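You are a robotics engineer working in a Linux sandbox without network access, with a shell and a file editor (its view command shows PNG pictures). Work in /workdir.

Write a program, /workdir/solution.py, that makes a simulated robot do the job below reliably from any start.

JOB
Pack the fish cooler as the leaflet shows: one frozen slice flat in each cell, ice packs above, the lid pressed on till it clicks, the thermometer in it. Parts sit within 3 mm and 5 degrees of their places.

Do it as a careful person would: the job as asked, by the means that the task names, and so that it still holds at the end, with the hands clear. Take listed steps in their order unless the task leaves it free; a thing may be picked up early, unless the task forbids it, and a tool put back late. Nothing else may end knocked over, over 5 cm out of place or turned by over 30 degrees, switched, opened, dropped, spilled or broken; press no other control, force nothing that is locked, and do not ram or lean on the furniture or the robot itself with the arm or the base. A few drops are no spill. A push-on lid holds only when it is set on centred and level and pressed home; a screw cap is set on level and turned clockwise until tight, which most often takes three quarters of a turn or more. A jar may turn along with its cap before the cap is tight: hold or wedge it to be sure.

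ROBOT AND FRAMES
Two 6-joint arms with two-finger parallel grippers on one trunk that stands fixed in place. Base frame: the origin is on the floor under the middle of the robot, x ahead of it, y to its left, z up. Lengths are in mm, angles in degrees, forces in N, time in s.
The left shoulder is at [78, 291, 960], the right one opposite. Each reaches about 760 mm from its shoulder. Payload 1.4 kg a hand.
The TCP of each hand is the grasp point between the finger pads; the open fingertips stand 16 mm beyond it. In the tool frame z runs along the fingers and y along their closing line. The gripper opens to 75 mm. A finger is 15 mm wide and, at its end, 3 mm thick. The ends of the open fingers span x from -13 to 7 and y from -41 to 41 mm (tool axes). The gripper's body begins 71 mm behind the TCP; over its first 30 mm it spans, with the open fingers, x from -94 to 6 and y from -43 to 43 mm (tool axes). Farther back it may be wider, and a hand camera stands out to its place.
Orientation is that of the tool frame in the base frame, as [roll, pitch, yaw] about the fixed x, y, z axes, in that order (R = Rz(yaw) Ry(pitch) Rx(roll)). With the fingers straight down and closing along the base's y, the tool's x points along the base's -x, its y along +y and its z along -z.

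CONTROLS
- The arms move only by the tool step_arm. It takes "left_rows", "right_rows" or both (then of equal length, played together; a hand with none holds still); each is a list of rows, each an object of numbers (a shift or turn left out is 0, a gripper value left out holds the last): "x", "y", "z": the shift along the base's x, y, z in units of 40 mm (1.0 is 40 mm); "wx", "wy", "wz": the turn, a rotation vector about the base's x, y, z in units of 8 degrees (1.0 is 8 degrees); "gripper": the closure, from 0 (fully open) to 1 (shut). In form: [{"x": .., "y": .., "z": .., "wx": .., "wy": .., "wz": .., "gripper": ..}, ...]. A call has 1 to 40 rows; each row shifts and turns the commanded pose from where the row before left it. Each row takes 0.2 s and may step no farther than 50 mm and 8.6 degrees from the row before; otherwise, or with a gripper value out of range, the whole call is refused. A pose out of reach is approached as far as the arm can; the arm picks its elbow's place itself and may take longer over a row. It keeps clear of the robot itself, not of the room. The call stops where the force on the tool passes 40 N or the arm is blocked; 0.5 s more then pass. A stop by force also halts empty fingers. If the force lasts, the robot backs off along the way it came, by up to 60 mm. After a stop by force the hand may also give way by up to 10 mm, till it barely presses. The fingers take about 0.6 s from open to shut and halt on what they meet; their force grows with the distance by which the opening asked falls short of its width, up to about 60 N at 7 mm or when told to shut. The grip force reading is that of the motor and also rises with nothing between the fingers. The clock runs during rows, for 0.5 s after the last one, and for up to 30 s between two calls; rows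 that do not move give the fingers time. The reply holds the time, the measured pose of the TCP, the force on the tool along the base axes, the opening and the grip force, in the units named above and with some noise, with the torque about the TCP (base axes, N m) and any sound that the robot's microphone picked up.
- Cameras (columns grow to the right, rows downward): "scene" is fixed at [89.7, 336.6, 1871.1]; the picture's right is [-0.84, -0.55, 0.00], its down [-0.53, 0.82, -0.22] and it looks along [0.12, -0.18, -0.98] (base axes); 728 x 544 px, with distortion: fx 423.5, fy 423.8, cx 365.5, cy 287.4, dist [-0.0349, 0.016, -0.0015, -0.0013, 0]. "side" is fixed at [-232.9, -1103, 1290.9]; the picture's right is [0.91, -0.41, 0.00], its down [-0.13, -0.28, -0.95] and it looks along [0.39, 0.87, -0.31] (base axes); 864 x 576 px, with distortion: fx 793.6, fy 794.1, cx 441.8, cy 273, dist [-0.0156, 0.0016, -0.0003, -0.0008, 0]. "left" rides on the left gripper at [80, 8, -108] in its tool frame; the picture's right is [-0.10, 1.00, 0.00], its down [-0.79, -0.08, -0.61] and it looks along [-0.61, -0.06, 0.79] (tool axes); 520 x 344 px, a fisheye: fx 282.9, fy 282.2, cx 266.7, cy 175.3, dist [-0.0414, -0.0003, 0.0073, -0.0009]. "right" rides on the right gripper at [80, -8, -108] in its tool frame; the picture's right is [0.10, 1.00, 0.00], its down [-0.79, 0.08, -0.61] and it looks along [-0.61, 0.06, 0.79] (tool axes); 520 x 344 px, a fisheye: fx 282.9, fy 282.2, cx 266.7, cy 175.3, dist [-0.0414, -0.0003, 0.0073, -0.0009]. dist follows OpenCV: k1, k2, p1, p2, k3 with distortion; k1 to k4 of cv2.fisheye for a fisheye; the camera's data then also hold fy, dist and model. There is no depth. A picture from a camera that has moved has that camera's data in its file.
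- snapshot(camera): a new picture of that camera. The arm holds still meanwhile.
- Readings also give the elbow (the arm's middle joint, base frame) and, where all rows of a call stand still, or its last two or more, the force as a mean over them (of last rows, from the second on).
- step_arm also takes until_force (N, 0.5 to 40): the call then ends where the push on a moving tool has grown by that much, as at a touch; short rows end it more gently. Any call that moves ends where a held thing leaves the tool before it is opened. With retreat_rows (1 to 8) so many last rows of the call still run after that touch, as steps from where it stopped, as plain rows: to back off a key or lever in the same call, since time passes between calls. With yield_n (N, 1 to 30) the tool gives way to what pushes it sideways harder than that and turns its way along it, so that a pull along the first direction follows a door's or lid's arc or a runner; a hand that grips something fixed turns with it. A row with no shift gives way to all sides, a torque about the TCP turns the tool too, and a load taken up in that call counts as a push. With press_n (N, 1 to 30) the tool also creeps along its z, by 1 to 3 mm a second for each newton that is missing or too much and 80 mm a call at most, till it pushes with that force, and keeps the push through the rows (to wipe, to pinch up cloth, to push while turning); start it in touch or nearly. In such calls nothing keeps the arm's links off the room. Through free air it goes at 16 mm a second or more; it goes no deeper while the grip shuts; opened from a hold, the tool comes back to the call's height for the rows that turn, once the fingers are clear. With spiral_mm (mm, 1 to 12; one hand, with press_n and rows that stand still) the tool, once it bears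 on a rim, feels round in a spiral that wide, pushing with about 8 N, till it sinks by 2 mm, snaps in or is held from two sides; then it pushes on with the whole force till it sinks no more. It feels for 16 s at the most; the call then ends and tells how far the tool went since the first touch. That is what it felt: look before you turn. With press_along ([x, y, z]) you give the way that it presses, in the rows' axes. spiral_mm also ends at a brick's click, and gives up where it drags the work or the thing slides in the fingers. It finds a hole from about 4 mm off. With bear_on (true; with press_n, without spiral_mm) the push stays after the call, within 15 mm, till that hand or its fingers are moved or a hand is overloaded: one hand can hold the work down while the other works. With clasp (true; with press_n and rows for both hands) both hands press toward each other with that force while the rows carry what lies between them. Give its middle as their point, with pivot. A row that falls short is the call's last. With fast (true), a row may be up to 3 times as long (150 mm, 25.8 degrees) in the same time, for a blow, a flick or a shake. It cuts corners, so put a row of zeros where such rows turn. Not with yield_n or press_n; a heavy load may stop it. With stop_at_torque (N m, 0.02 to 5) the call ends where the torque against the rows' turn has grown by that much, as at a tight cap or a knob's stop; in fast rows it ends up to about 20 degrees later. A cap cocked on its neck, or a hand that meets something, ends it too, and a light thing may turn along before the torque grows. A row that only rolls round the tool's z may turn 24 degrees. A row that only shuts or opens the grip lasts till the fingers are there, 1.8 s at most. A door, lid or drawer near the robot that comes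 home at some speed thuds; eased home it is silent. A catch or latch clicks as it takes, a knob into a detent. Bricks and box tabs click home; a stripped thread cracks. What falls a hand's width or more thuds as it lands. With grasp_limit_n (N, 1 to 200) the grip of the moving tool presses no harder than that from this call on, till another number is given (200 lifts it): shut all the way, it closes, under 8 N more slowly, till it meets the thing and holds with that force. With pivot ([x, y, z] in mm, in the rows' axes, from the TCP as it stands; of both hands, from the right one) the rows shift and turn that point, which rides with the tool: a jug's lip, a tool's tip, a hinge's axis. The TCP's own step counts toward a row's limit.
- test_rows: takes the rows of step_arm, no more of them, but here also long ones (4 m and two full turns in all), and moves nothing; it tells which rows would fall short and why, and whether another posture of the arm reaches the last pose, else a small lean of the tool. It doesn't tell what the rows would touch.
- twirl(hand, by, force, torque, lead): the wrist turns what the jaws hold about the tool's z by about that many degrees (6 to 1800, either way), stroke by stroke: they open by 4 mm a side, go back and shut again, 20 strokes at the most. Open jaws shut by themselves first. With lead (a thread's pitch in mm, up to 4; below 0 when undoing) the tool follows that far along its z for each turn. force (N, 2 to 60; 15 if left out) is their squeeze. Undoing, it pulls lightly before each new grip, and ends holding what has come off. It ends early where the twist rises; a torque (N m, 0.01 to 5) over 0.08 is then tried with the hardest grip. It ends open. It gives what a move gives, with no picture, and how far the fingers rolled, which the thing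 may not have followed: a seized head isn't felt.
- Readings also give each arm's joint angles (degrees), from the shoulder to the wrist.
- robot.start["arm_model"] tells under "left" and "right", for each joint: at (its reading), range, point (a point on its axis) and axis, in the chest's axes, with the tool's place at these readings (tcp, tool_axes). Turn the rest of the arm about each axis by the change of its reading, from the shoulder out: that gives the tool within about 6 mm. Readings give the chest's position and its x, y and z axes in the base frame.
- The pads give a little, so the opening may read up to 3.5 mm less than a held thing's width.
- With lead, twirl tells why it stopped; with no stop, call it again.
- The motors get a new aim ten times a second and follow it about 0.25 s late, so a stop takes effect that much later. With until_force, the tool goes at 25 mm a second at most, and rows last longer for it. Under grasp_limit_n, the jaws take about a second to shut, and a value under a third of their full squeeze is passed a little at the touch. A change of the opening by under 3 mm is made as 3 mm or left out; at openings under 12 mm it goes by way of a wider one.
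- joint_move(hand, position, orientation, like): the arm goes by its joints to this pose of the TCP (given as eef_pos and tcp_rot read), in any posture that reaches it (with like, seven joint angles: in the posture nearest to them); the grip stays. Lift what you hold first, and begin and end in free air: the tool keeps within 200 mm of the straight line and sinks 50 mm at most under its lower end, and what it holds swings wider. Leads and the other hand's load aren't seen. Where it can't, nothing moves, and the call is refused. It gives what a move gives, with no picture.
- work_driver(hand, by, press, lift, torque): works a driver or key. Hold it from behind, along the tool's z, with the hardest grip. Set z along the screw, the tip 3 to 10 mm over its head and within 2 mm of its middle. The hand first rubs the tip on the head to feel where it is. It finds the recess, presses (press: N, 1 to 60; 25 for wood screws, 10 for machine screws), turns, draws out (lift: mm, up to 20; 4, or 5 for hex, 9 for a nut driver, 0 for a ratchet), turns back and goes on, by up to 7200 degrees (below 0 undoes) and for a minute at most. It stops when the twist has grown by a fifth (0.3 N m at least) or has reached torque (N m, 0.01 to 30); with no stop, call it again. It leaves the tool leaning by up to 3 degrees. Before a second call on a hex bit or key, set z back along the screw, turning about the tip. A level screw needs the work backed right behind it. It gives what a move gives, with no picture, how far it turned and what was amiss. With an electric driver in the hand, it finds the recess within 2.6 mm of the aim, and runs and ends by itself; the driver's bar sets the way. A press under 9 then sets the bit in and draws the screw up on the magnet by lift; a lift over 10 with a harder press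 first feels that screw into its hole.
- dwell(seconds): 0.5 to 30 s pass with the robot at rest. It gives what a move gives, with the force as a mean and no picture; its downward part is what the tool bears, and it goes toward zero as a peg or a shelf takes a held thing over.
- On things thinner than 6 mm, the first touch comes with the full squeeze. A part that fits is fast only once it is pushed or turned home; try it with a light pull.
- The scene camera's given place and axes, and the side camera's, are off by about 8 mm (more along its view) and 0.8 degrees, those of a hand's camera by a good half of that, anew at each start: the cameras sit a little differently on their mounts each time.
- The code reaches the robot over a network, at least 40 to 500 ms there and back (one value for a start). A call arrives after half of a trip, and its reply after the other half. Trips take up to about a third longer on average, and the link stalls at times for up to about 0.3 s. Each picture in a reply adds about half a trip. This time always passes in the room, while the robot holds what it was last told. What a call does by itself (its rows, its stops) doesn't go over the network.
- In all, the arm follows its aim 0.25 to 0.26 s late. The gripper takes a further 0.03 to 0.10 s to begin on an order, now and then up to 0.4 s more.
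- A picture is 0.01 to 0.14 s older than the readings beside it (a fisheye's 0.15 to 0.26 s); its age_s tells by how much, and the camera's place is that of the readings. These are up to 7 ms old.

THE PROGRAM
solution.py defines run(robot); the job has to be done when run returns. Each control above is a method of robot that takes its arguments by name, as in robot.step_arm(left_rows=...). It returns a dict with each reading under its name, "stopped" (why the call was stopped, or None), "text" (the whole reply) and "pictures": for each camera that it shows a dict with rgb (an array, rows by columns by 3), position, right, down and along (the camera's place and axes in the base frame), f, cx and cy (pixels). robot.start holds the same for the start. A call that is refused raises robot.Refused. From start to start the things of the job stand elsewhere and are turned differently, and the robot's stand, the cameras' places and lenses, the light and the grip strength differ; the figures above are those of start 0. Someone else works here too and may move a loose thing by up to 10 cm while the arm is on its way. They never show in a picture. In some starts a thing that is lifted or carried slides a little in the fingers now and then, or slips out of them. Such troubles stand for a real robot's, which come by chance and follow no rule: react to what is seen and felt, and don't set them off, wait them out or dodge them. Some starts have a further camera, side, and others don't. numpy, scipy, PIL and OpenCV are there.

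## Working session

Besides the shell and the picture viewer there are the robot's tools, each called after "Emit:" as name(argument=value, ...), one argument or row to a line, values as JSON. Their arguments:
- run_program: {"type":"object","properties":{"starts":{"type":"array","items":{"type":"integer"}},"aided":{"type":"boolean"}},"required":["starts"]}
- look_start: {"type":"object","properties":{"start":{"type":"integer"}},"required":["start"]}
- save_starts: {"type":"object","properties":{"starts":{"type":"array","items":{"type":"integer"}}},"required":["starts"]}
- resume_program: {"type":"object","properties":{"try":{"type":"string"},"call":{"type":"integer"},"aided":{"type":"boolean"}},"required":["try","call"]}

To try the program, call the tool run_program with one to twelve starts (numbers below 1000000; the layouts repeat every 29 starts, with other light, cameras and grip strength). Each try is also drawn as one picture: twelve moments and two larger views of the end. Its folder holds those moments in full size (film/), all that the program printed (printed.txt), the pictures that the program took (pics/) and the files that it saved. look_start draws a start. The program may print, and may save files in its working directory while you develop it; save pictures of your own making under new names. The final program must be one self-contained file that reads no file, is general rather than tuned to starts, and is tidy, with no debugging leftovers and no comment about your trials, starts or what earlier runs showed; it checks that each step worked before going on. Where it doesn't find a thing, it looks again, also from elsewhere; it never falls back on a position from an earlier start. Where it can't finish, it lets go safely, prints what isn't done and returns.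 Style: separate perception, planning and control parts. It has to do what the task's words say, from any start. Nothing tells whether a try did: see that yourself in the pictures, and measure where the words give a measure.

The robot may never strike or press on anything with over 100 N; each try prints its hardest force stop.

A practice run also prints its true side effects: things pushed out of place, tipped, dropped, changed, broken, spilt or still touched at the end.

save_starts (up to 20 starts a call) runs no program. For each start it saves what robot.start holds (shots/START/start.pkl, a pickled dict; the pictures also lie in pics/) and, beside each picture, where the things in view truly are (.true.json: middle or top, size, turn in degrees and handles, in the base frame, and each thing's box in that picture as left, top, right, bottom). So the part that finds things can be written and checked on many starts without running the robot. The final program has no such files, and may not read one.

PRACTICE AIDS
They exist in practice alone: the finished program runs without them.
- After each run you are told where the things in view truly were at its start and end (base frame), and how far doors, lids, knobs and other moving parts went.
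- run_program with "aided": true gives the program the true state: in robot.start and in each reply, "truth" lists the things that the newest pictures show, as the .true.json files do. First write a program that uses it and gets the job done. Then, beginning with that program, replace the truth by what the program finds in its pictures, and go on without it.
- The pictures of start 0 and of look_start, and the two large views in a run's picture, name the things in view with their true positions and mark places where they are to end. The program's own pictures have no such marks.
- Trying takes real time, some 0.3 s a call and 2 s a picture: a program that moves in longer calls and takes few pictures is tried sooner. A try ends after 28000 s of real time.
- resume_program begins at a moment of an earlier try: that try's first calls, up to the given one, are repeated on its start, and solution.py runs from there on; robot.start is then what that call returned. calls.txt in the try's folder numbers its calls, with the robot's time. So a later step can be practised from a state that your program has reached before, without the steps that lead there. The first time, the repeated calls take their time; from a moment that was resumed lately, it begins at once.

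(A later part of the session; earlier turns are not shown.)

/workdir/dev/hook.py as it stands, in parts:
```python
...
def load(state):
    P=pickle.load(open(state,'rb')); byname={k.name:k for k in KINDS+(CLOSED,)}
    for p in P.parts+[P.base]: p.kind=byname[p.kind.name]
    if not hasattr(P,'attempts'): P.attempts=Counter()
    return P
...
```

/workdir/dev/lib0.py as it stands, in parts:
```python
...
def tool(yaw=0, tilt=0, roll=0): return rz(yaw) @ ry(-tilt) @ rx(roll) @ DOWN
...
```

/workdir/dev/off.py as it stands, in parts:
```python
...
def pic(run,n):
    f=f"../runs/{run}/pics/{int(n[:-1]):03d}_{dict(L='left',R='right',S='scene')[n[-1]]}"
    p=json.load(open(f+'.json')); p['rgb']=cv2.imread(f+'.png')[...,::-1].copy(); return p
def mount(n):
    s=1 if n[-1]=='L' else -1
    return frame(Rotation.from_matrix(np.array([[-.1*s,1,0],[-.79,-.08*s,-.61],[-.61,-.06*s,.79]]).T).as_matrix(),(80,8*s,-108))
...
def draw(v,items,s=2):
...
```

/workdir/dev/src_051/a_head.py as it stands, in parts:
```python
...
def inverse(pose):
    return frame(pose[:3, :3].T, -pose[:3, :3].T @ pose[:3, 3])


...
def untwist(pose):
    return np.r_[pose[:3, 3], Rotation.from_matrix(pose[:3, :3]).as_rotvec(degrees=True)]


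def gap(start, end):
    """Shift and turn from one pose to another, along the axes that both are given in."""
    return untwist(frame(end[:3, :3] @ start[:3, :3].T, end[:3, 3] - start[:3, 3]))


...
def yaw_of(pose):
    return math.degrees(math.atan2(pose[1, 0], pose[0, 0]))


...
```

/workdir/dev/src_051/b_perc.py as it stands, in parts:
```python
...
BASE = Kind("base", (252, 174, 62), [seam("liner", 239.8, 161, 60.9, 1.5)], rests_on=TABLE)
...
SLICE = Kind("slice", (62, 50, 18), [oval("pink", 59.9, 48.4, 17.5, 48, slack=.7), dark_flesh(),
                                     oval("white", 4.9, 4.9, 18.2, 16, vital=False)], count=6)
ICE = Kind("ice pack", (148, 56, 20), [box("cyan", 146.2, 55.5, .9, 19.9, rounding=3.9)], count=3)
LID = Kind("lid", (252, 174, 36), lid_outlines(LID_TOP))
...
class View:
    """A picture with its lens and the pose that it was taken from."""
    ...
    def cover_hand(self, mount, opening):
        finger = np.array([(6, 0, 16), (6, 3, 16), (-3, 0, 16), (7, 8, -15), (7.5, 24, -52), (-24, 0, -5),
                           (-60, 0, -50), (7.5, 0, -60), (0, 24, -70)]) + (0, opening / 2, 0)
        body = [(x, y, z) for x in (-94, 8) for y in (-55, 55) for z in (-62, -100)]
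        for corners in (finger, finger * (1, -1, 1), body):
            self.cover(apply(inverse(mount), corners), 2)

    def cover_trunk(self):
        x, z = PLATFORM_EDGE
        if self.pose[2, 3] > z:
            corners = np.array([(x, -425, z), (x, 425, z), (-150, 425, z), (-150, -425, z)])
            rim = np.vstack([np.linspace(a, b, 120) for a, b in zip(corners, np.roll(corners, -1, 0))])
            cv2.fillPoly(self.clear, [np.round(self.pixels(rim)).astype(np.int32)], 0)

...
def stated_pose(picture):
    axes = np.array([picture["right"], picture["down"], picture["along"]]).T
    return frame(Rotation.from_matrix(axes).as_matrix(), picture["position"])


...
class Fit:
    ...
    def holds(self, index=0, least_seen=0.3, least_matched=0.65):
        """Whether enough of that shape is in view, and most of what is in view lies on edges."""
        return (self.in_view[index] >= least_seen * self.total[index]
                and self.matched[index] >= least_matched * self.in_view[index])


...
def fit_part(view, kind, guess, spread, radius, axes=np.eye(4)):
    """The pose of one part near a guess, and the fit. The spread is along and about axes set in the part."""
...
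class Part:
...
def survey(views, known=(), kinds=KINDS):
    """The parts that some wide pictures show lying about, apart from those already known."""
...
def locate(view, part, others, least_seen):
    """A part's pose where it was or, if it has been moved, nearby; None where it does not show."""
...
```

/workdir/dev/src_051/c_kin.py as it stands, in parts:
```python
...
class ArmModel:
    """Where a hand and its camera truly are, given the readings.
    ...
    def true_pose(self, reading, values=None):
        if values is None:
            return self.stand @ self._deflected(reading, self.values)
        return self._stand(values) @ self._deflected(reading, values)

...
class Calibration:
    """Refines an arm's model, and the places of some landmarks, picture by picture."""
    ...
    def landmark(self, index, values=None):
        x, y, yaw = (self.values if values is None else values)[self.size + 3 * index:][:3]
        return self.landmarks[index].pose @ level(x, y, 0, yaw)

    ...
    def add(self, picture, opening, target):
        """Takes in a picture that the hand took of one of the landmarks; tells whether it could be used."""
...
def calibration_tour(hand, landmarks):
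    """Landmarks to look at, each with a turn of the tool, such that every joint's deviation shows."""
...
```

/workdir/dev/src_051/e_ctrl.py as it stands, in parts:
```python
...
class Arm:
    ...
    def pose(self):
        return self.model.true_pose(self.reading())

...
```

```bash
cd /workdir/dev; export OMP_NUM_THREADS=1 OPENBLAS_NUM_THREADS=1; cat ev.py | head -20; python3 ev.py <<'EOF'
1102; 415 182 -90; 454 106 377 259 453 258 454 183 377 183 377 106; 415 182 415 259 414 106
1103; 407 290 171.4; 325 265 488 315 338 339 413 328 476 240 401 252; 482 280 406 291 330 302
1105; 525 171 -96; 480 99 488 176 563 167 556 92 495 250 572 243; 518 95 526 171 534 247
1109; 465 124 -80; 502 131 414 192 516 55 489 205 442 42 428 118; 478 49 464 124 453 200
1113; 471 224 -92; 508 223 506 146 511 298 429 149 434 226 435 302; 469 149 469 224 475 300
1119; 536 288 -88.4; 501 211 500 287 577 211 497 362 575 289 573 364; 540 211 537 289 536 364
1120; 552 229 -90; 515 153 515 229 590 305 514 304 591 228 591 153; 552 153 553 228 553 305
1121; 420 276 -88; 382 274 380 352 454 354 384 198 460 201 459 278; 423 198 421 277 419 352
1125; 404 132 -94.5; 373 210 447 206 362 58 442 128 366 135 435 53; 410 208 397 56 404 133
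1127; 435 128 -88; 394 202 469 206 397 127 473 129 402 51 477 53; 434 204 437 53 436 129
1129; 506 229 -103; 543 220 452 162 559 294 527 146 469 237 486 311; 491 154 507 228 524 303
EOF
ls ../runs/051_start1123/pics | grep png | tr '\n' ' '; cat off.py | head -40; cat mp.py
```

```text
"""end check from numbers: lines 'name; bx by byaw; x y [yaw], ...' for the slices and ice packs"""
import sys,numpy as np
for l in sys.stdin:
    if not l.strip(): continue
    n,b,sl,ic=l.split(';'); bx,by,a=map(float,b.split()); a=np.radians(a); R=np.array([[np.cos(a),np.sin(a)],[-np.sin(a),np.cos(a)]])
    out=[]
    for txt,seats in ((sl,[(x,y) for x in(-76.7,0,76.7) for y in(-37.6,37.6)]),(ic,[(x,0) for x in(-76.7,0,76.7)])):
        P=(np.array(txt.split(),float).reshape(-1,2)-(bx,by))@R.T
        D=np.linalg.norm(P[:,None]-np.array(seats)[None],axis=2); out.append(' '.join('%.1f'%d for d in D.min(1))+(' DUP' if len(set(D.argmin(1)))<len(P) else ''))
    print(n,'slices',out[0],'| ice',out[1])
1102 slices 1.6 0.5 0.8 1.7 1.1 0.8 | ice 0.0 0.3 1.2
1103 slices 0.9 0.8 1.3 0.9 1.8 0.9 | ice 1.7 1.4 1.3
1105 slices 0.5 1.1 0.6 2.0 1.4 1.6 | ice 1.1 1.0 1.0
1109 slices 0.5 1.2 0.7 1.1 0.7 0.5 | ice 0.6 1.0 1.4
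1113 slices 0.7 0.1 1.4 1.8 0.9 1.1 | ice 1.8 2.0 1.5
1119 slices 0.8 1.6 1.9 1.8 1.4 2.3 | ice 1.9 1.4 2.2
1120 slices 0.9 0.6 0.8 1.7 1.7 1.6 | ice 0.7 1.4 1.2
1121 slices 0.8 0.7 0.9 1.1 0.4 1.6 | ice 1.4 1.4 1.8
1125 slices 1.5 0.7 1.6 1.2 0.5 0.6 | ice 0.5 1.1 1.0
1127 slices 1.5 0.9 0.5 0.5 2.1 1.8 | ice 1.8 1.8 1.4
1129 slices 0.7 0.7 1.6 1.6 0.6 1.3 | ice 2.3 1.4 1.0
000_left.png 000_right.png 000_scene.png 000_side.png 004_scene.png 008_scene.png 011_right.png 014_right.png 017_right.png 020_right.png 022_right.png 025_right.png 029_left.png 032_left.png 035_left.png 038_left.png 040_left.png 043_left.png 046_left.png 049_left.png 051_left.png 054_left.png 056_left.png 061_left.png 063_left.png 065_left.png 067_left.png 070_left.png 072_left.png 074_left.png 076_left.png 078_left.png 081_left.png 083_left.png 085_left.png 087_left.png """offline views of an unaided run's pictures"""
import json,cv2,numpy as np
from main import *
np.set_printoptions(precision=1,suppress=True,linewidth=200)
def pic(run,n):
    f=f"../runs/{run}/pics/{int(n[:-1]):03d}_{dict(L='left',R='right',S='scene')[n[-1]]}"
    p=json.load(open(f+'.json')); p['rgb']=cv2.imread(f+'.png')[...,::-1].copy(); return p
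def mount(n):
    s=1 if n[-1]=='L' else -1
    return frame(Rotation.from_matrix(np.array([[-.1*s,1,0],[-.79,-.08*s,-.61],[-.61,-.06*s,.79]]).T).as_matrix(),(80,8*s,-108))
def view(run,n,opening=75):
    v=View(pic(run,n)); v.cover_hand(mount(n),opening); return v
def find_base(v,guess,tries=40):
    rng=np.random.default_rng(0); best=None
    for i in range(tries):
        g=guess@level(*rng.normal(0,14,2),rng.normal(0,8),rng.normal(0,3))
        p,r=fit_part(v,BASE,g,(12,12,12,3,3,3),20)
        if best is None or r.matched[0]>best[1].matched[0]: best=p,r
        if r.matched[0]>.93*r.in_view[0] and r.in_view[0]>60: break
    return fit_part(v,BASE,best[0],(12,12,12,3,3,3),4)
def draw(v,items,s=2):
    im=cv2.resize(v.rgb[...,::-1].astype(np.uint8),None,fx=s,fy=s,interpolation=cv2.INTER_CUBIC)
    for kind,pose in items:
        T=inverse(v.pose)@pose
        for ol in kind.outlines:
            pts,edges,ac,iv,fd=trace(v,ol,T,2); u=v.project(apply(T,pts))
            for x,a,b,e in zip(u,iv,fd,edges):
                if a: cv2.circle(im,tuple(np.round(((x+.5)*s-.5)*16).astype(int)),20,(0,255,0) if b and norm(e-x)<1.5 else (0,0,255),-1,cv2.LINE_AA,4)
    return im
"""montage of a run's own pictures: mp.py cols scale RUN:12L,13R ..."""
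import sys,cv2,numpy as np
cols,s=int(sys.argv[1]),float(sys.argv[2]); T=[]
for a in sys.argv[3:]:
    r,ns=a.split(':')
    for n in ns.split(','):
        f=f"../runs/{r}/pics/{int(n[:-1]):03d}_{dict(L='left',R='right',S='scene')[n[-1]]}.png"
        im=cv2.resize(cv2.imread(f),(int(520*s),int(344*s)),interpolation=cv2.INTER_CUBIC if s>1 else cv2.INTER_AREA)
        cv2.putText(im,r[9:]+' '+n,(4,16),0,.55,(0,255,0),2); T.append(im)
while len(T)%cols: T.append(T[0]*0)
cv2.imwrite('/workdir/v/a.png',np.vstack([np.hstack(T[i:i+cols]) for i in range(0,len(T),cols)]))
```

View /workdir/runs/051_start1123/film.png

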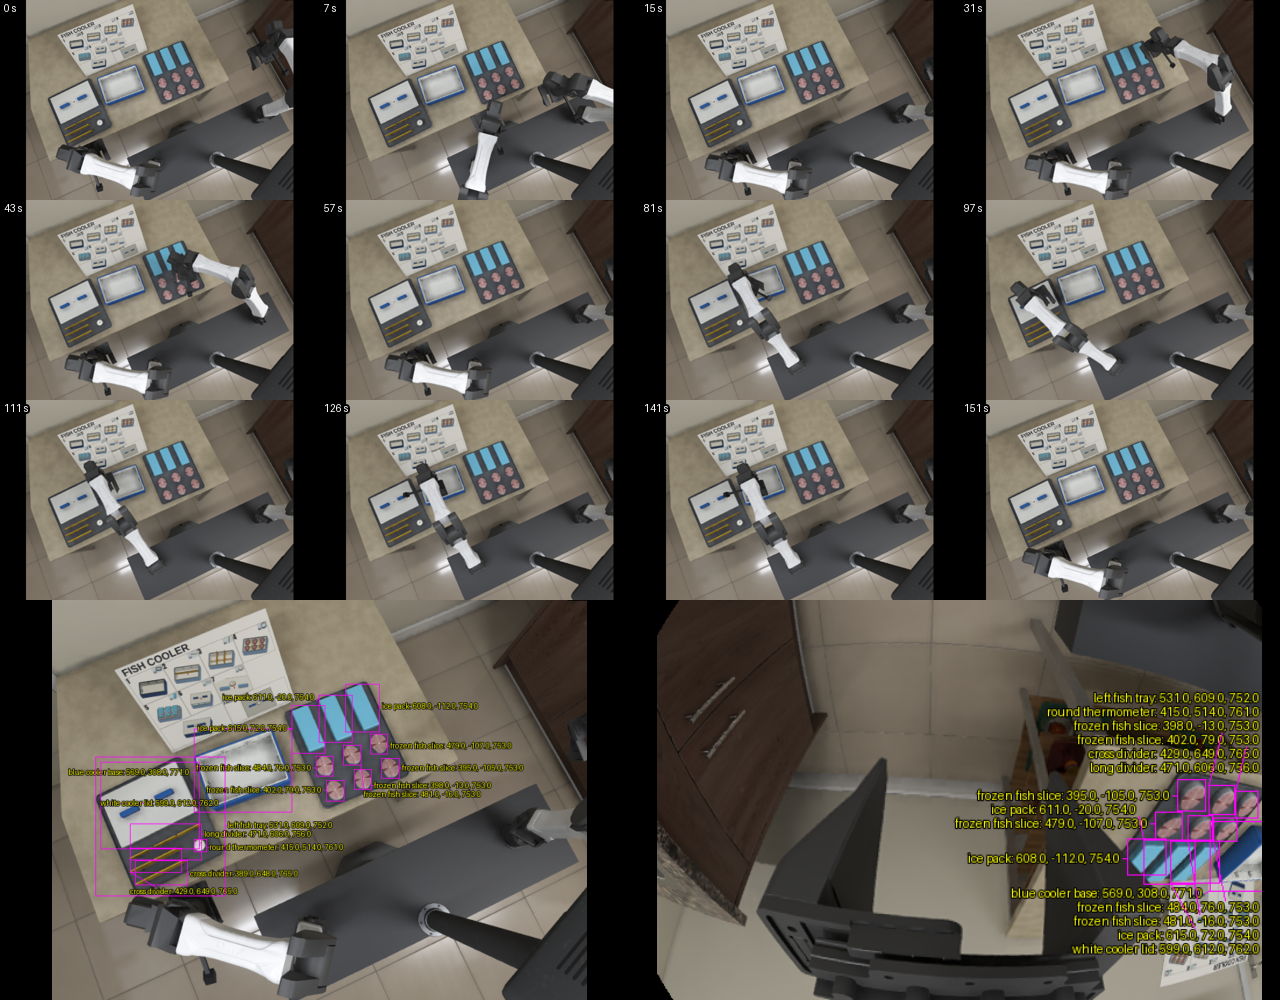

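```bash
cd /workdir/dev; export OMP_NUM_THREADS=1 OPENBLAS_NUM_THREADS=1; python3 mp.py 3 0.8 051_start1123:29L,32L,35L,54L,56L,61L,63L,70L,87L; sed -n '/^class Calibration/,/^def calibration_tour/p' src/c_kin.py; sed -n '/^def calibration_tour/,$p' src/c_kin.py
```

```text
class Calibration:
    """Refines an arm's model, and the places of some landmarks, picture by picture."""
    JITTER = np.array([.5, .5, .5, .15, .15, .15])

    def __init__(self, model, landmarks):
        self.model, self.landmarks = model, landmarks
        self.size = len(model.values)
        self.values = np.r_[model.values, np.zeros(3 * len(landmarks))]
        spreads = [(2.5, 2.5, 12 if part.kind is SLICE else 2) for part in landmarks]
        self.covariance = np.diag(np.r_[model.SPREAD, np.ravel(spreads)] ** 2)
        self.pictures = 0

    def landmark(self, index, values=None):
        x, y, yaw = (self.values if values is None else values)[self.size + 3 * index:][:3]
        return self.landmarks[index].pose @ level(x, y, 0, yaw)

    def _fit(self, view, shapes, poses_for, radius, tries, shifts=(), jitter=1):
        mean = np.r_[self.values, np.zeros(6)]
        covariance = block_diag(self.covariance, np.diag((jitter * self.JITTER) ** 2))
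        starts = [mean] + list(np.random.default_rng(0).multivariate_normal(mean, covariance, tries - 1))
        starts += [mean + np.r_[np.zeros(15), by, np.zeros(len(mean) - 17)] for by in shifts]
        fits = [fit(view, shapes, poses_for, mean, covariance, radius, start) for start in starts]
        return max(fits, key=lambda result: result.matched.sum())

    def _likely_shifts(self, view, target):
        """Shifts of the hand that would put one of the parts that the picture shows on the target."""
        x, y = target.pose[:2, 3]
        found = detect(view, target.kind, (x - 75, x + 75, y - 75, y + 75), 3, target.pose[2, 3], 3)
        return [(x, y) - pose[:2, 3] for _, pose in found]

    def _keep(self, result):
        self.values, self.covariance = result.values[:-6], result.covariance[:-6, :-6]
        self.model.adopt(self.values[:self.size])

    def add_fingers(self, picture, opening):
        def poses_for(values):
            return [inverse(self.model.mount(values)) @ twist(values[-6:])]
        result = self._fit(View(picture), [[finger_outline(opening)]], poses_for, 12, 4)
        if result.holds(least_matched=.5) and result.surprise < 6:
            self._keep(result)

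    def add(self, picture, opening, target):
        """Takes in a picture that the hand took of one of the landmarks; tells whether it could be used."""
        self.add_fingers(picture, opening)
        reading = stated_pose(picture) @ inverse(self.model.stated_mount)

        def camera(values):
            return self.model.true_pose(reading, values) @ twist(values[-6:]) @ self.model.mount(values)

        view = View(picture, camera(np.r_[self.values, np.zeros(6)]))
        view.cover_hand(self.model.mount(), opening)
        chosen = [i for i, part in enumerate(self.landmarks)
                  if view.is_clear(view.pixels(apply(self.landmark(i), part.kind.outlines[0].top))).mean() > .3]
        shifts = self._likely_shifts(view, target) if self.pictures == 0 else ()
        for final in (False, True):
            if not chosen:
                return False

            def poses_for(values):
                seen_from = inverse(camera(values))
                return [seen_from @ self.landmark(i, values) for i in chosen]

            shapes = [self.landmarks[i].kind.outlines for i in chosen]
            result = self._fit(view, shapes, poses_for, 14, (16, 6, 6, 3)[min(self.pictures, 3)], shifts)
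            if result.surprise > 6.5 or result.matched.sum() < .5 * result.in_view.sum():
                result = self._fit(view, shapes, poses_for, 14, 12, shifts, jitter=5)
            sound = [i for n, i in enumerate(chosen) if result.holds(n, .25)]
            if final or sound == chosen:
                break
            chosen = sound
        if sound != chosen or result.matched.sum() < 70 or result.surprise > 9:
            return False
        self._keep(result)
        self.pictures += 1
        return True


def calibration_tour(hand, landmarks):
def calibration_tour(hand, landmarks):
    """Landmarks to look at, each with a turn of the tool, such that every joint's deviation shows."""
    shoulder = shift(60, 300 * SIDES[hand])
    base, lid, ice, slices = (sorted((part for part in landmarks if part.kind is kind),
                                     key=lambda part: apart(part.pose, shoulder)) for kind in (BASE, LID, ICE, SLICE))
    if hand == "left":
        tour = [(base, 0, 12), (base, 10, 32), (base, -60, 5), (base, 40, 0), (slices, 30, 15), (slices, 0, 30),
                (lid, -20, 15), (lid, 70, 0), (base, 95, 5), (base, 0, 5)]
    else:
        tour = [(ice[1:], 0, 15), (ice, 0, 32), (ice, 60, 5), (slices[1:], -60, 5), (slices[2:], 0, 0),
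                (slices[::-1], -30, 20), (base, -40, 25), (base, 0, 30)]
    for targets, roll, tilt in tour:
        for target in targets[:1]:
            x, y = target.pose[:2, 3] - shoulder[:2, 3]
            yield target, tool_at(*target.pose[:2, 3], 860, math.degrees(math.atan2(y, x)) + roll, tilt)
```

View /workdir/v/a.png

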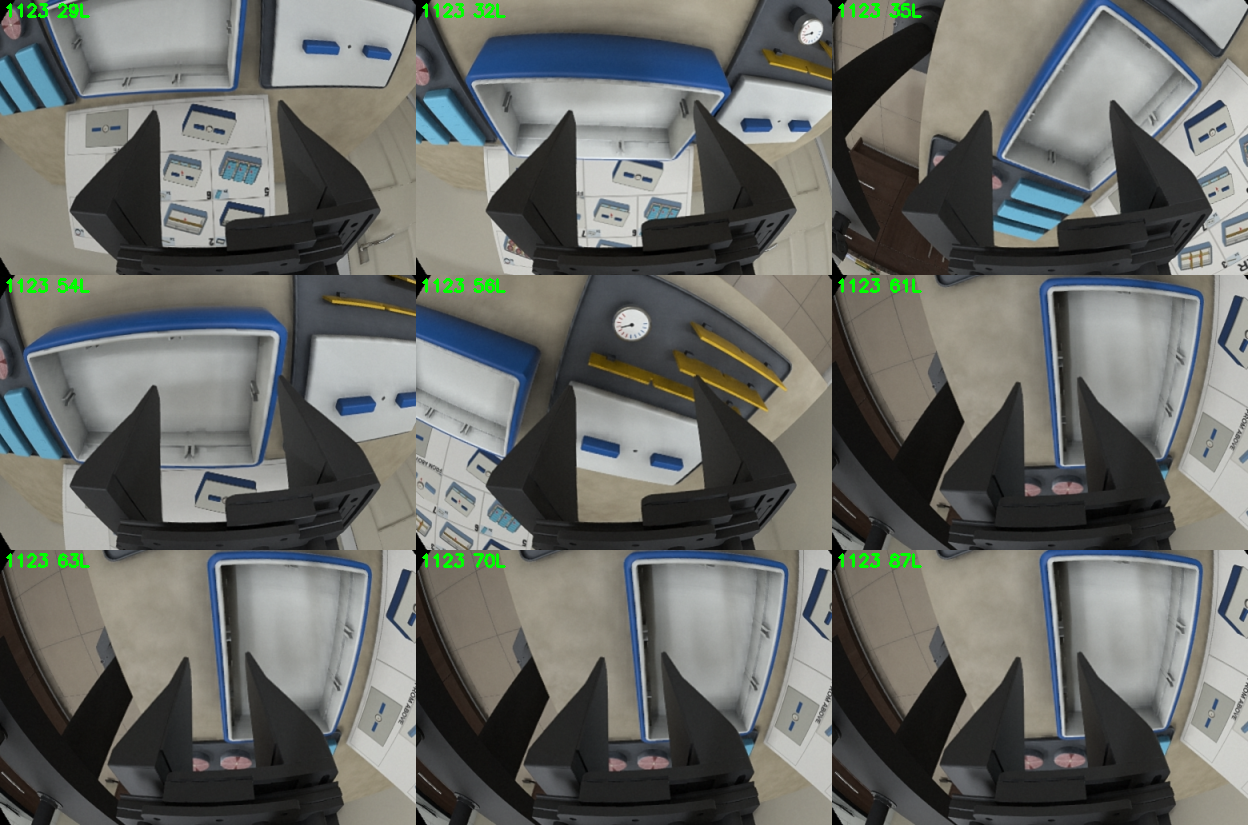

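```bash
cd /workdir/dev; export OMP_NUM_THREADS=1 OPENBLAS_NUM_THREADS=1; cat > z52.py <<'EOF'
from off import *
import pickle
run='051_start1123'
parts=survey([View(pic(run,n)) for n in('0S','4S','8S')])
base=next(p for p in parts if p.kind is BASE); parts.remove(base)
models={}
for hand,ns in (('right',(11,14,17,20,22,25)),('left',(29,32,35,38,40,43,46,49,51,54))):
    L=[base]+[p for p in parts if p.kind in(LID,ICE,SLICE)]; c=hand[0].upper()
    cal=Calibration(ArmModel(hand,mount('0'+c)),L); tour=list(calibration_tour(hand,L))
    print(hand,[cal.add(pic(run,f'{n}{c}'),75,tour[0][0]) for n in ns])
    for i,p in enumerate(L): p.pose=cal.landmark(i)
    models[hand]=cal.model
pickle.dump((models,base.pose),open('/tmp/z52.pkl','wb'))
EOF
python3 z52.py; cat > z53.py <<'EOF'
from off import *
import pickle
run='051_start1123'; models,B=pickle.load(open('/tmp/z52.pkl','rb')); m=models['left']; ims=[]
for n in ('61L','63L'):
    p=pic(run,n); tool=m.true_pose(stated_pose(p)@inverse(m.stated_mount)); v=View(p,tool@m.mount()); v.cover_hand(m.mount(),34); v.cover_trunk()
    q,r=fit_part(v,BASE,B,(4,4,1.5,.35,.35,2),8); print(n,r.matched,r.in_view,r.total,'%.1f'%r.surprise,untwist(inverse(B)@q),r.holds(least_seen=.3), locate(v,Part(BASE,B),[],.3) is not None)
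    ims.append(draw(v,[(BASE,q)],2)[:440,440:])
cv2.imwrite('/workdir/v/a.png',np.hstack(ims))
EOF
python3 z53.py; sed -n '/^def trace/,/^def fit_part/p' src/b_perc.py; grep -n '"liner"' -B3 -A6 src/b_perc.py | head -60
```

```text
right [True, True, True, True, True, True]
left [True, False, True, True, True, True, True, False, True, True]
61L [91.] [151.] [182.] 1.4 [-3.5 -4.5  0.   0.  -0.   0.2] False False
63L [91.] [151.] [182.] 1.4 [-3.3 -4.4  0.   0.1 -0.   0.2] False False
def trace(view, outline, pose, radius):
    """Looks across an outline, posed in the camera's frame, for the picture's edges.

    Returns the outline's points, the edge pixels, their normals, which points are in view and which found one.
    """
    points, outward = outline.seen_from(inverse(pose)[:3, 3])
    pixels = view.project(apply(pose, points))
    along = unit(view.project(apply(pose, points + outline.tangent * .2)) - pixels)
    across = np.c_[-along[:, 1], along[:, 0]]
    across *= np.sign(((view.project(apply(pose, points + outward * .2)) - pixels) * across).sum(1))[:, None]
    steps = np.arange(-math.ceil(radius) - 1.5, math.ceil(radius) + 1.6, 0.5)
    line = pixels[:, None] + steps[None, :, None] * across[:, None]
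    profile = sum(view.sample(view.channel(outline.colour), line + side * along[:, None]) for side in (-1, 0, 1)) / 3
    light = view.sample(view.channel("white"), line)
    clear = view.is_clear(line)
    fall = (profile[:, :-4] - profile[:, 4:]) * (clear[:, :-4] & clear[:, 4:])
    contrast = fall / (np.maximum(light[:, :-4], light[:, 4:]) + 30)
    steps = steps[2:-2]
    peak = (fall[:, 1:-1] >= fall[:, :-2]) & (fall[:, 1:-1] > fall[:, 2:]) & (contrast[:, 1:-1] > 0.05)
    merit = peak * fall[:, 1:-1] * np.exp(-.5 * (steps[1:-1] / radius) ** 2)
    rows, at = np.arange(len(points)), merit.argmax(1) + 1
    before, here, after = fall[rows, at - 1], fall[rows, at], fall[rows, at + 1]
    offset = steps[at] + .25 * (before - after) / np.minimum(before - 2 * here + after, -1e-6)
    middle = len(steps) // 2 + 2
    in_view = clear[:, middle - 3] & clear[:, middle + 3] & outline.trusted(inverse(pose)[:3, 3])
    return points, pixels + offset[:, None] * across, across, in_view, in_view & (merit.max(1) > 0)


@dataclass
class Fit:
    values: np.ndarray
    covariance: np.ndarray
    surprise: float
    matched: np.ndarray
    in_view: np.ndarray
    total: np.ndarray
    score: np.ndarray

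    def holds(self, index=0, least_seen=0.3, least_matched=0.65):
        """Whether enough of that shape is in view, and most of what is in view lies on edges."""
        return (self.in_view[index] >= least_seen * self.total[index]
                and self.matched[index] >= least_matched * self.in_view[index])


def fit(view, shapes, poses_for, mean, covariance, radius, start=None):
    """Fits values with a Gaussian prior so that the shapes, posed by poses_for(values), lie on the edges."""
    nudge, count = 1e-3, len(mean)
    values = np.array(mean if start is None else start, float)
    prior = np.linalg.inv(covariance)
    origins = [inverse(pose) for pose in poses_for(values)]
    rates = np.zeros((len(shapes), 6, count))
    for j in range(count):
        for i, pose in enumerate(poses_for(values + nudge * np.eye(count)[j])):
            change = origins[i] @ pose
            rates[i, :, j] = np.r_[change[:3, 3], change[2, 1], change[0, 2], change[1, 0]] / nudge
    stages = 2 + int(2 * math.log2(radius / 1.5))
    for reach in list(np.geomspace(radius, 2, stages)) + [2]:
        traces = [[trace(view, outline, pose, reach) for outline in shape]
                  for shape, pose in zip(shapes, poses_for(values))]
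        for scale in (reach / 1.5, reach / 2.5, reach / 4):
            information, pull = prior.copy(), prior @ (mean - values)
            tally = np.zeros((len(shapes), 4))
            for i, pose in enumerate(poses_for(values)):
                for outline, (points, edges, across, in_view, found) in zip(shapes[i], traces[i]):
                    seen = apply(pose, points)
                    pixels = view.project(seen)
                    miss = ((edges - pixels) * across).sum(1)
                    nudged = view.project(seen[None] + .01 * pose[:3, :3].T[:, None])
                    slope = ((nudged - pixels) * across).sum(2).T / .01
                    jacobian = np.c_[slope, np.cross(points, slope)] @ rates[i]
                    per_mm = np.linalg.norm(slope, axis=1)
                    width = np.hypot(scale, outline.slack * per_mm)
                    weight = found / (1 + (miss / width) ** 2) ** 2 / (1.4 * width) ** 2
                    share = weight / (weight.sum() + BLEED ** -2)
                    information += jacobian.T @ (weight[:, None] * (jacobian - share @ jacobian))
                    pull += (jacobian - share @ jacobian).T @ (weight * miss)
                    matched = (found & (abs(miss - share @ miss) < .6 + (.4 + outline.slack) * per_mm)).sum()
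                    tally[i] += np.r_[np.array([matched, in_view.sum(), len(points)]) * outline.vital, matched]
            values = values + np.linalg.solve(information, pull)
    surprise = math.sqrt((values - mean) @ prior @ (values - mean))
    return Fit(values, np.linalg.inv(information), surprise, *tally.T)


def fit_part(view, kind, guess, spread, radius, axes=np.eye(4)):
3-# ======================================================================================================
4-
5-# Weights on red, green and blue that are high inside an outline of that colour and low around it.
6:COLOURS = {"blue": (-1, 0, 1), "liner": (1, 0, -1), "pink": (1, -2, 1), "cyan": (-1, 1, 0),
7-           "yellow": (.5, .5, -1), "white": (.33, .33, .33), "dark": (-.33, -.33, -.33)}
8-BLEED = 0.4     # pixels by which blur and glare may swell or shrink a whole outline
9-
10-
11-@dataclass
12-class Outline:
--
137-FLOOR, LEDGE, RIM = 12.0, 36.0, 62.0
138-OPENING = (114.0, 75.0)         # half the length and half the width of the cooler's inside
139-WALL_PLAY = 1.0                 # how far the cooler's walls let a divider or an ice pack lie off lengthwise
140:BASE = Kind("base", (252, 174, 62), [seam("liner", 239.8, 161, 60.9, 1.5)], rests_on=TABLE)
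141-LONG = Kind("long divider", (226, 3, 24), [box("yellow", 225.4, 2.9, 0, 23.5)])
142-CROSS = Kind("cross divider", (148, 3, 42), [box("yellow", 147.7, 3.1, 0, 41.5)], count=2)
143-SLICE = Kind("slice", (62, 50, 18), [oval("pink", 59.9, 48.4, 17.5, 48, slack=.7), dark_flesh(),
144-                                     oval("white", 4.9, 4.9, 18.2, 16, vital=False)], count=6)
145-ICE = Kind("ice pack", (148, 56, 20), [box("cyan", 146.2, 55.5, .9, 19.9, rounding=3.9)], count=3)
146-LID = Kind("lid", (252, 174, 36), lid_outlines(LID_TOP))
--
250-            return np.clip((-blue - red - .1) / .3, 0, 1)
251-        if colour == "cyan":
252-            return np.clip((-red - .7 * blue - .08) / .15, 0, 1) * np.clip((.4 - blue) / .15, 0, 1)
253:        if colour == "liner":
254-            return -np.clip((blue - red) / .3, 0, 2)
255-        return np.clip((blue - red - .2) / .4, 0, 1) * np.clip((blue + .6 * red + .06) / .12, 0, 1)
256-
257-
258-def stated_pose(picture):
259-    axes = np.array([picture["right"], picture["down"], picture["along"]]).T
```

View /workdir/v/a.png

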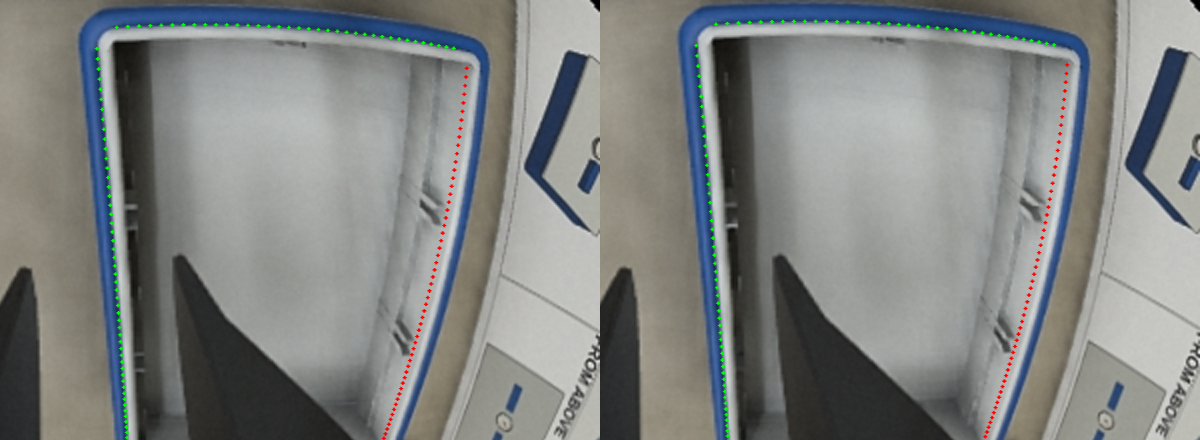

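```bash
cd /workdir/dev; export OMP_NUM_THREADS=1 OPENBLAS_NUM_THREADS=1; cat > z54.py <<'EOF'
from off import *
import pickle
run='051_start1123'; models,B=pickle.load(open('/tmp/z52.pkl','rb')); m=models['left']; ims=[]
print(B[:3,3],yaw_of(B),m.values*np.r_[[1]*6,[10]*3,[1]*9,10,10])
for n,o in [(f'{k}L',75) for k in (29,32,35,38,46,49,51,54,56)]+[('61L',34),('63L',34)]:
    p=pic(run,n); tool=m.true_pose(stated_pose(p)@inverse(m.stated_mount)); v=View(p,tool@m.mount()); v.cover_hand(m.mount(),o); v.cover_trunk()
    s=''
    for sp,rad in (((4,4,1.5,.35,.35,2),8),((4,4,1.5,.35,.35,2),20),((6,6,5,1,1,2),14),((8,8,8,2,2,3),20)):
        q,r=fit_part(v,BASE,B,sp,rad); s+=' | %d/%d s%.1f %s'%(r.matched[0],r.in_view[0],r.surprise,str(gap(B,q)))
    print(n,tool[:3,3].round(),s)
EOF
python3 z54.py | cut -c1-260; sed -n '/^class ArmModel/,/^class Calibration/p' src/c_kin.py
```

```text
[565.3 315.1 740. ] 86.74845522166552 [  2.9   3.7   4.3  -9.2   1.6   1.   -3.    1.6   1.1  -2.1   6.8   7.4  -0.   -0.   -0.3 -10.3   4.6   2.2   7.1  -9.7]
29L [536. 407. 956.]  | 124/124 s1.6 [-3.2  1.  -2.   0.   0.1  0.2] | 124/124 s1.6 [-3.2  1.  -2.   0.   0.1  0.2] | 124/124 s1.0 [-2.6  0.6 -3.4 -0.2  0.5  0. ] | 124/124 s0.6 [-2.6  0.5 -3.6 -0.3  0.5  0. ]
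32L [466. 341. 881.]  | 0/159 s0.0 [0. 0. 0. 0. 0. 0.] | 0/159 s0.0 [0. 0. 0. 0. 0. 0.] | 0/159 s0.0 [0. 0. 0. 0. 0. 0.] | 29/159 s2.2 [ -0.7 -11.4   9.8  -0.6  -1.   -2.8]
35L [479. 366. 923.]  | 91/158 s2.4 [ 9.2 -1.5  0.3  0.1  0.1  0.5] | 91/158 s2.4 [ 9.2 -1.5  0.3  0.1  0.1  0.5] | 157/157 s3.0 [ 9.8 -2.1  8.9 -0.3 -1.8  0.5] | 157/157 s2.0 [ 9.9 -2.1  9.  -0.3 -1.9  0.4]
38L [480. 342. 887.]  | 87/141 s2.2 [ 7.9 -3.   0.6 -0.1 -0.1  0.7] | 87/141 s2.2 [ 7.9 -3.   0.6 -0.1 -0.1  0.7] | 131/131 s3.4 [ 7.6  2.4 11.1 -0.7 -2.   0.5] | 131/131 s2.1 [ 7.8  2.3 11.3 -0.6 -2.2  0.6]
46L [485. 522. 919.]  | 72/139 s2.4 [ 8.9  2.1  0.6 -0.1  0.1 -0.5] | 72/139 s2.4 [ 8.9  2.1  0.6 -0.1  0.1 -0.5] | 131/131 s3.8 [ 7.8  6.8 11.3  0.9 -2.3  0.2] | 132/132 s2.4 [ 7.7  7.2 11.9  1.  -2.5  0.2]
49L [440. 552. 869.]  | 0/0 s0.0 [0. 0. 0. 0. 0. 0.] | 0/0 s0.0 [0. 0. 0. 0. 0. 0.] | 0/0 s0.0 [0. 0. 0. 0. 0. 0.] | 0/0 s0.0 [0. 0. 0. 0. 0. 0.]
51L [492. 234. 908.]  | 106/149 s1.4 [ 4.8 -0.2  0.9  0.1 -0.1  0.5] | 106/149 s1.4 [ 4.8 -0.2  0.9  0.1 -0.1  0.5] | 149/149 s2.4 [ 6.6 -2.5  4.9 -1.1 -1.5  0.4] | 149/149 s1.5 [ 6.7 -2.4  5.  -1.  -1.7  0.4]
54L [517. 393. 869.]  | 44/155 s2.5 [ 2.5 -7.8  1.4 -0.1 -0.1 -2.3] | 71/152 s3.4 [10.9 -6.5  1.6 -0.1  0.1  0.4] | 147/147 s4.1 [11.   5.  13.4  0.  -2.4  0.5] | 147/147 s2.6 [11.   5.  13.6 -0.  -2.5  0.5]
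56L [407. 520. 882.]  | 65/106 s1.2 [ 3.7 -1.4  0.5  0.2  0.1 -0.3] | 65/106 s1.2 [ 3.7 -1.4  0.5  0.2  0.1 -0.3] | 99/99 s2.9 [-0.8  1.  10.5  0.7 -1.9  0.1] | 100/100 s1.8 [ 1.3  1.4  9.4  0.9 -2.4  0.3]
61L [491. 382. 910.]  | 91/151 s1.4 [ 4.3 -3.8  0.   0.   0.   0.2] | 91/151 s1.4 [ 4.3 -3.8  0.   0.   0.   0.2] | 146/146 s2.4 [ 5.1 -3.7 10.3 -0.4 -0.4  0.2] | 151/151 s1.8 [ 6.8 -3.9  8.3 -0.5 -2.   0.3]
63L [491. 381. 910.]  | 91/151 s1.4 [ 4.2 -3.5  0.   0.   0.1  0.2] | 91/151 s1.4 [ 4.2 -3.5  0.   0.   0.1  0.2] | 152/152 s2.6 [ 6.4 -3.6  8.  -0.3 -1.7  0.3] | 152/152 s1.7 [ 6.6 -3.7  8.2 -0.5 -1.9  0.3]
class ArmModel:
    """Where a hand and its camera truly are, given the readings.

    Its values: six joint offsets, three joints' sag per N m, the camera's seat, the hand's shift at a place
    in the middle of the arm's range, and the lean of the arm's stand.
    """
    TYPICAL = np.r_[np.zeros(6), .04, .11, .25, np.zeros(9), 0, -1]
    SPREAD = np.array([1.5, 2.5, 2.5, 3, 2, 3.5, .06, .08, .15, 4, 4, 6, .45, .45, .45, 14, 14, 4, .3, .5])

    def __init__(self, hand, stated_mount):
        self.hand = hand
        self.stated_mount = stated_mount
        self._middle = shift(420, 300 * SIDES[hand], 800) @ DOWN
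        self.values, self.stand = self.TYPICAL, self._stand(self.TYPICAL)
        self.setbacks = Counter()

    def mount(self, values=None):
        return self.stated_mount @ twist((self.values if values is None else values)[9:15])

    @staticmethod
    def _deflection(q, values):
        return values[:6] + np.r_[0, values[6:9] * weight_torques(q), 0, 0]

    def _deflected(self, reading, values):
        q = joints_for(self.hand, reading)
        return forward(self.hand, q + self._deflection(q, values))

    def _stand(self, values):
        lean = twist(np.r_[0, 0, 0, values[18:20], 0])
        middle = lean @ self._deflected(self._middle, values)
        return shift(*values[15:18] + self._middle[:3, 3] - middle[:3, 3]) @ lean

    def adopt(self, values):
        self.values, self.stand = values, self._stand(values)

    def true_pose(self, reading, values=None):
        if values is None:
            return self.stand @ self._deflected(reading, self.values)
        return self._stand(values) @ self._deflected(reading, values)

    def _joints(self, tool):
        true = joints_for(self.hand, inverse(self.stand) @ tool)
        first = true - self._deflection(true, self.values)
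        return true, true - self._deflection(first, self.values)

    def reading_for(self, tool):
        return forward(self.hand, self._joints(tool)[1])

    def room(self, tool):
        """Degrees left to the nearest joint stop at this pose, and mm left to the trunk."""
        true, read = self._joints(tool)
        leeway = min((read - JOINT_RANGE[:, 0]).min(), (JOINT_RANGE[:, 1] - read).min(), true[2] - JOINT_RANGE[2, 0])
        return leeway, trunk_clearance(forward(self.hand, read)) if leeway > 0 else 0.0


# Balls (middle and radius, in the tool frame) that hold the camera, the gripper's body and the fingers.
HAND_BALLS = np.array([(80, 0, -112, 30), (-60, 0, -80, 70)] + [
    (x, side * y, z, radius) for side in (-1, 1)
    for x, y, z, radius in ((0, 40, 16, 17), (0, 50, -55, 18), (-20, 30, -40, 38), (-30, 60, -125, 34))], float)


def trunk_clearance(tool):
    """How far the hand keeps off the shoulders and off the platform that they stand on."""
    x, y, z = apply(tool, HAND_BALLS[:, :3]).T
    platform = np.linalg.norm(np.maximum([x - 165, abs(y) - 425, z - 850], 0), axis=0)
    return float(np.min(np.minimum(platform, np.hypot(x - 60, abs(y) - 300) - 72) - HAND_BALLS[:, 3]))


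def nearest_allowed(hand, tool):
    """The pose, pushed off the trunk and brought within the joints' range."""
    for _ in range(6):
        tool = shift(max(0.0, 4 - trunk_clearance(tool))) @ tool
    return forward(hand, np.clip(joints_for(hand, tool), *JOINT_RANGE.T))


class Calibration:
```

```bash
cd /workdir/dev; export OMP_NUM_THREADS=1 OPENBLAS_NUM_THREADS=1; cat > z55.py <<'EOF'
from off import *
import pickle,copy,sys,time
run='051_start1123'
parts=survey([View(pic(run,n)) for n in('0S','4S','8S')])
base=next(p for p in parts if p.kind is BASE); parts.remove(base)
print('survey base',base.pose[:2,3],yaw_of(base.pose),[(p.kind.name[:3],p.pose[:2,3].round()) for p in parts if p.kind in(LID,ICE)])
f0=Calibration._fit; LAST=[]
def _fit(self,view,shapes,poses_for,radius,tries,shifts=(),jitter=1):
    r=f0(self,view,shapes,poses_for,radius,tries,shifts,jitter); LAST.append('%s%d/%d s%.1f'%('F' if radius==12 else 'J' if jitter>1 else '',r.matched.sum(),r.in_view.sum(),r.surprise)); Calibration.r=r; return r
Calibration._fit=_fit
def go(hand,ns):
    L=[base]+[p for p in parts if p.kind in(LID,ICE,SLICE)]; c=hand[0].upper()
    cal=Calibration(ArmModel(hand,mount('0'+c)),L); tour=list(calibration_tour(hand,L))
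    for n in ns:
        LAST.clear(); ok=cal.add(pic(run,f'{n}{c}'),75,tour[0][0]); print(n,ok,' '.join(LAST),Calibration.r.values[-6:],cal.values[:6],cal.values[15:20])
    return cal,L
cal,L=go('right',(11,14,17,20,22,25))
for i,p in enumerate(L): p.pose=cal.landmark(i)
print('base',base.pose[:2,3],yaw_of(base.pose))
go('left',(29,32,35,38,40,43,46,49,51,54)); print()
t=time.time(); cal,L=go('left',(54,51,49,46,43,40,38,35,32,29)); print(time.time()-t,cal.landmark(0)[:2,3])
EOF
python3 z55.py | cut -c1-230; python3 - <<'EOF'
import json
a=json.load(open('/workdir/runs/051_start1123/pics/000_left.json')); print({k:a[k] for k in a if k!='rgb'})
EOF
```

```text
survey base [563.9 314.8] 86.92207079093377 [('lid', array([590., 621.])), ('ice', array([614.,  79.])), ('ice', array([611., -13.])), ('ice', array([ 609., -105.]))]
11 True F95/96 s1.2 616/631 s1.2 [ 0.  0.  0. -0. -0. -0.] [ 0.3  0.2 -0.4 -1.4 -1.1 -1.5] [ 3.5  3.1 -1.6 -0.  -1. ]
14 True F96/96 s0.3 483/505 s2.3 474/483 s2.3 [-0.1  0.5 -0.1 -0.   0.  -0.1] [ 0.8 -0.9  0.  -0.7 -1.3 -1.1] [ 6.1  4.  -1.4 -0.1 -1.2]
17 True F93/96 s0.4 437/454 s2.9 [ 0.  -0.3 -0.5  0.  -0.1  0.1] [ 0.5 -1.7  0.2 -0.1 -1.6 -1.4] [ 6.5  5.5 -1.8 -0.2 -1.3]
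20 True F91/96 s0.5 444/455 s2.2 [ 0.4  0.1  0.2  0.1  0.1 -0. ] [ 0.4 -1.  -0.  -0.3 -1.8 -1.6] [ 6.   5.3 -2.1 -0.2 -1.4]
22 True F85/96 s0.5 516/528 s3.0 [ 0.4  1.   0.3  0.   0.  -0.2] [ 0.2 -1.1 -0.1 -0.  -1.7 -1.8] [ 5.   5.9 -2.5 -0.1 -1.5]
25 True F87/96 s0.4 633/643 s2.7 [ 0.3  0.6  0.1 -0.   0.1 -0.1] [ 0.4 -0.3 -0.3 -0.6 -1.8 -1.6] [ 5.5  4.6 -1.7 -0.3 -1.3]
base [563.9 314.7] 86.94431868949057
29 True F40/96 s1.7 459/462 s2.7 459/462 s2.7 [-0.  0. -0. -0. -0. -0.] [ 0.1 -2.  -0.1 -3.1  0.2 -1.8] [18.3  6.9  3.4  0.  -1.1]
32 False F95/96 s2.0 10/413 s1.1 J13/407 s2.2 [ 1.1 -0.5 -0.1  0.8  0.8 -0.9] [ 0.3 -2.6 -0.4 -2.3  0.  -1.5] [12.6 10.6  4.8  0.  -1.1]
35 True F94/96 s0.4 44/212 s2.4 J189/199 s5.6 46/205 s2.4 J189/199 s5.6 [-0.6 -6.   6.5  2.   1.4 -0.1] [ 0.3 -3.6  4.3 -5.3  0.1 -1.6] [-0.7 11.3  2.4  0.1 -1.1]
38 True F94/96 s0.3 91/217 s3.5 J149/205 s4.6 [ 5.4  0.7  2.5 -1.7  1.8  0.2] [ 0.3 -2.   5.8 -8.4  0.1 -1.4] [-10.5   9.5   4.4   0.1  -1. ]
40 True F94/96 s0.4 505/529 s7.9 J506/529 s4.3 [ 0.4 -2.8  3.7 -1.   1.9  0.4] [ 1.6 -0.5  5.4 -8.7  0.9 -0.3] [-10.1   7.7   4.1   0.5  -1.2]
43 True F95/96 s0.3 547/560 s6.4 [-0.2 -0.3  0.4  0.   0.3  0. ] [ 2.   3.7  2.3 -7.3  1.7 -0. ] [-4.7  7.7  2.5  1.1 -1. ]
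46 True F92/96 s0.2 13/231 s1.7 J205/205 s7.0 [ 6.  -3.4 11.6  0.6  2.7  0. ] [ 2.5  3.7  3.5 -8.4  1.5  0.6] [-7.7  5.4  2.1  0.7 -1. ]
49 False F88/96 s0.2 0/73 s0.3 J52/77 s3.5 [-0.6  4.   4.  -1.6 -0.1 -0.1] [ 2.5  3.7  3.5 -8.4  1.5  0.7] [-7.7  5.4  2.1  0.7 -1. ]
51 True F94/96 s0.1 51/149 s1.4 J149/149 s3.5 [ 0.4  3.1  4.1 -1.7 -1.1  0.5] [ 2.6  3.8  3.7 -8.5  1.5  0.8] [-8.5  5.2  2.1  0.7 -1. ]
54 True F90/96 s0.5 2/412 s0.3 J394/395 s6.5 [ 6.5 -4.8 10.2 -0.2  2.5  0.5] [ 2.9  3.7  4.3 -9.2  1.6  1. ] [-10.3   4.6   2.2   0.7  -1. ]

54 True F38/96 s1.6 391/394 s1.6 [-0.  0.  0.  0. -0. -0.] [ 0.3  0.  -0.7 -2.   0.4 -1.4] [ 3.9  3.1 -1.8 -0.  -1. ]
51 True F94/96 s2.3 149/149 s1.0 [-0.  -0.1  0.  -0.  -0.  -0.1] [ 1.   0.8 -1.7 -1.7  0.1 -0.6] [-0.7  4.9 -2.7 -0.  -1. ]
49 False F87/96 s0.4 64/64 s1.0 [ 0.1 -0.1 -0.1  0.   0.   0. ] [ 1.   0.8 -1.8 -1.6  0.1 -0.5] [-0.6  4.9 -2.8 -0.  -1. ]
46 True F92/96 s0.4 239/239 s1.5 [ 0.   0.2  0.   0.   0.  -0. ] [ 0.8  1.9 -1.5 -2.7  0.1 -0.8] [-2.5  5.4 -2.  -0.1 -1.1]
43 True F95/96 s0.3 543/559 s2.6 532/548 s2.6 [ 0.2 -0.   0.2 -0.  -0.1 -0. ] [ 0.7  1.4 -0.6 -3.1  0.1 -0.9] [-3.9  5.7 -3.2 -0.  -1.2]
40 True F94/96 s0.5 506/528 s2.3 [-0.1  0.4 -0.3 -0.   0.  -0.1] [ 0.8  1.3 -0.7 -2.7  0.1 -0.9] [-3.4  5.4 -3.4 -0.1 -1.2]
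38 True F94/96 s0.4 195/196 s1.6 [ 0.1 -0.4 -0.1  0.1  0.1  0.1] [ 0.8  1.3 -0.6 -2.8  0.1 -0.8] [-3.5  5.2 -3.3 -0.1 -1.2]
35 True F94/96 s0.4 199/199 s2.0 [ 0.5  0.6 -0.  -0.   0.  -0.1] [ 0.7  1.4 -0.8 -2.7  0.1 -0.9] [-3.   5.5 -3.5 -0.1 -1.2]
32 False F95/96 s0.5 0/417 s0.3 J106/387 s4.0 [ 1.   4.   4.2 -1.8  1.4 -0.3] [ 0.7  1.4 -0.8 -2.7  0.1 -0.9] [-3.   5.5 -3.5 -0.1 -1.2]
29 True F96/96 s0.5 59/492 s1.7 J264/464 s5.3 52/262 s1.5 J217/248 s5.3 [-6.  -0.8 -3.7  0.2 -3.1 -0.8] [ 0.8  1.5 -0.5 -3.   0.1 -0.8] [-3.7  5.4 -3.3 -0.1 -1.2]
13.241918563842773 [564.6 315.5]
{'position': [122.1, 521.5, 1113.5], 'right': [0.0919, 0.9955, 0.0219], 'down': [0.7853, -0.0859, 0.6132], 'along': [0.6123, -0.0392, -0.7897], 'f': 282.9, 'cx': 266.7, 'cy': 175.3, 'fy': 282.2, 'dist': [-0.0414, -0.0003, 0.0073, -0.0009], 'model': 'fisheye', 'age_s': 0.193}
```

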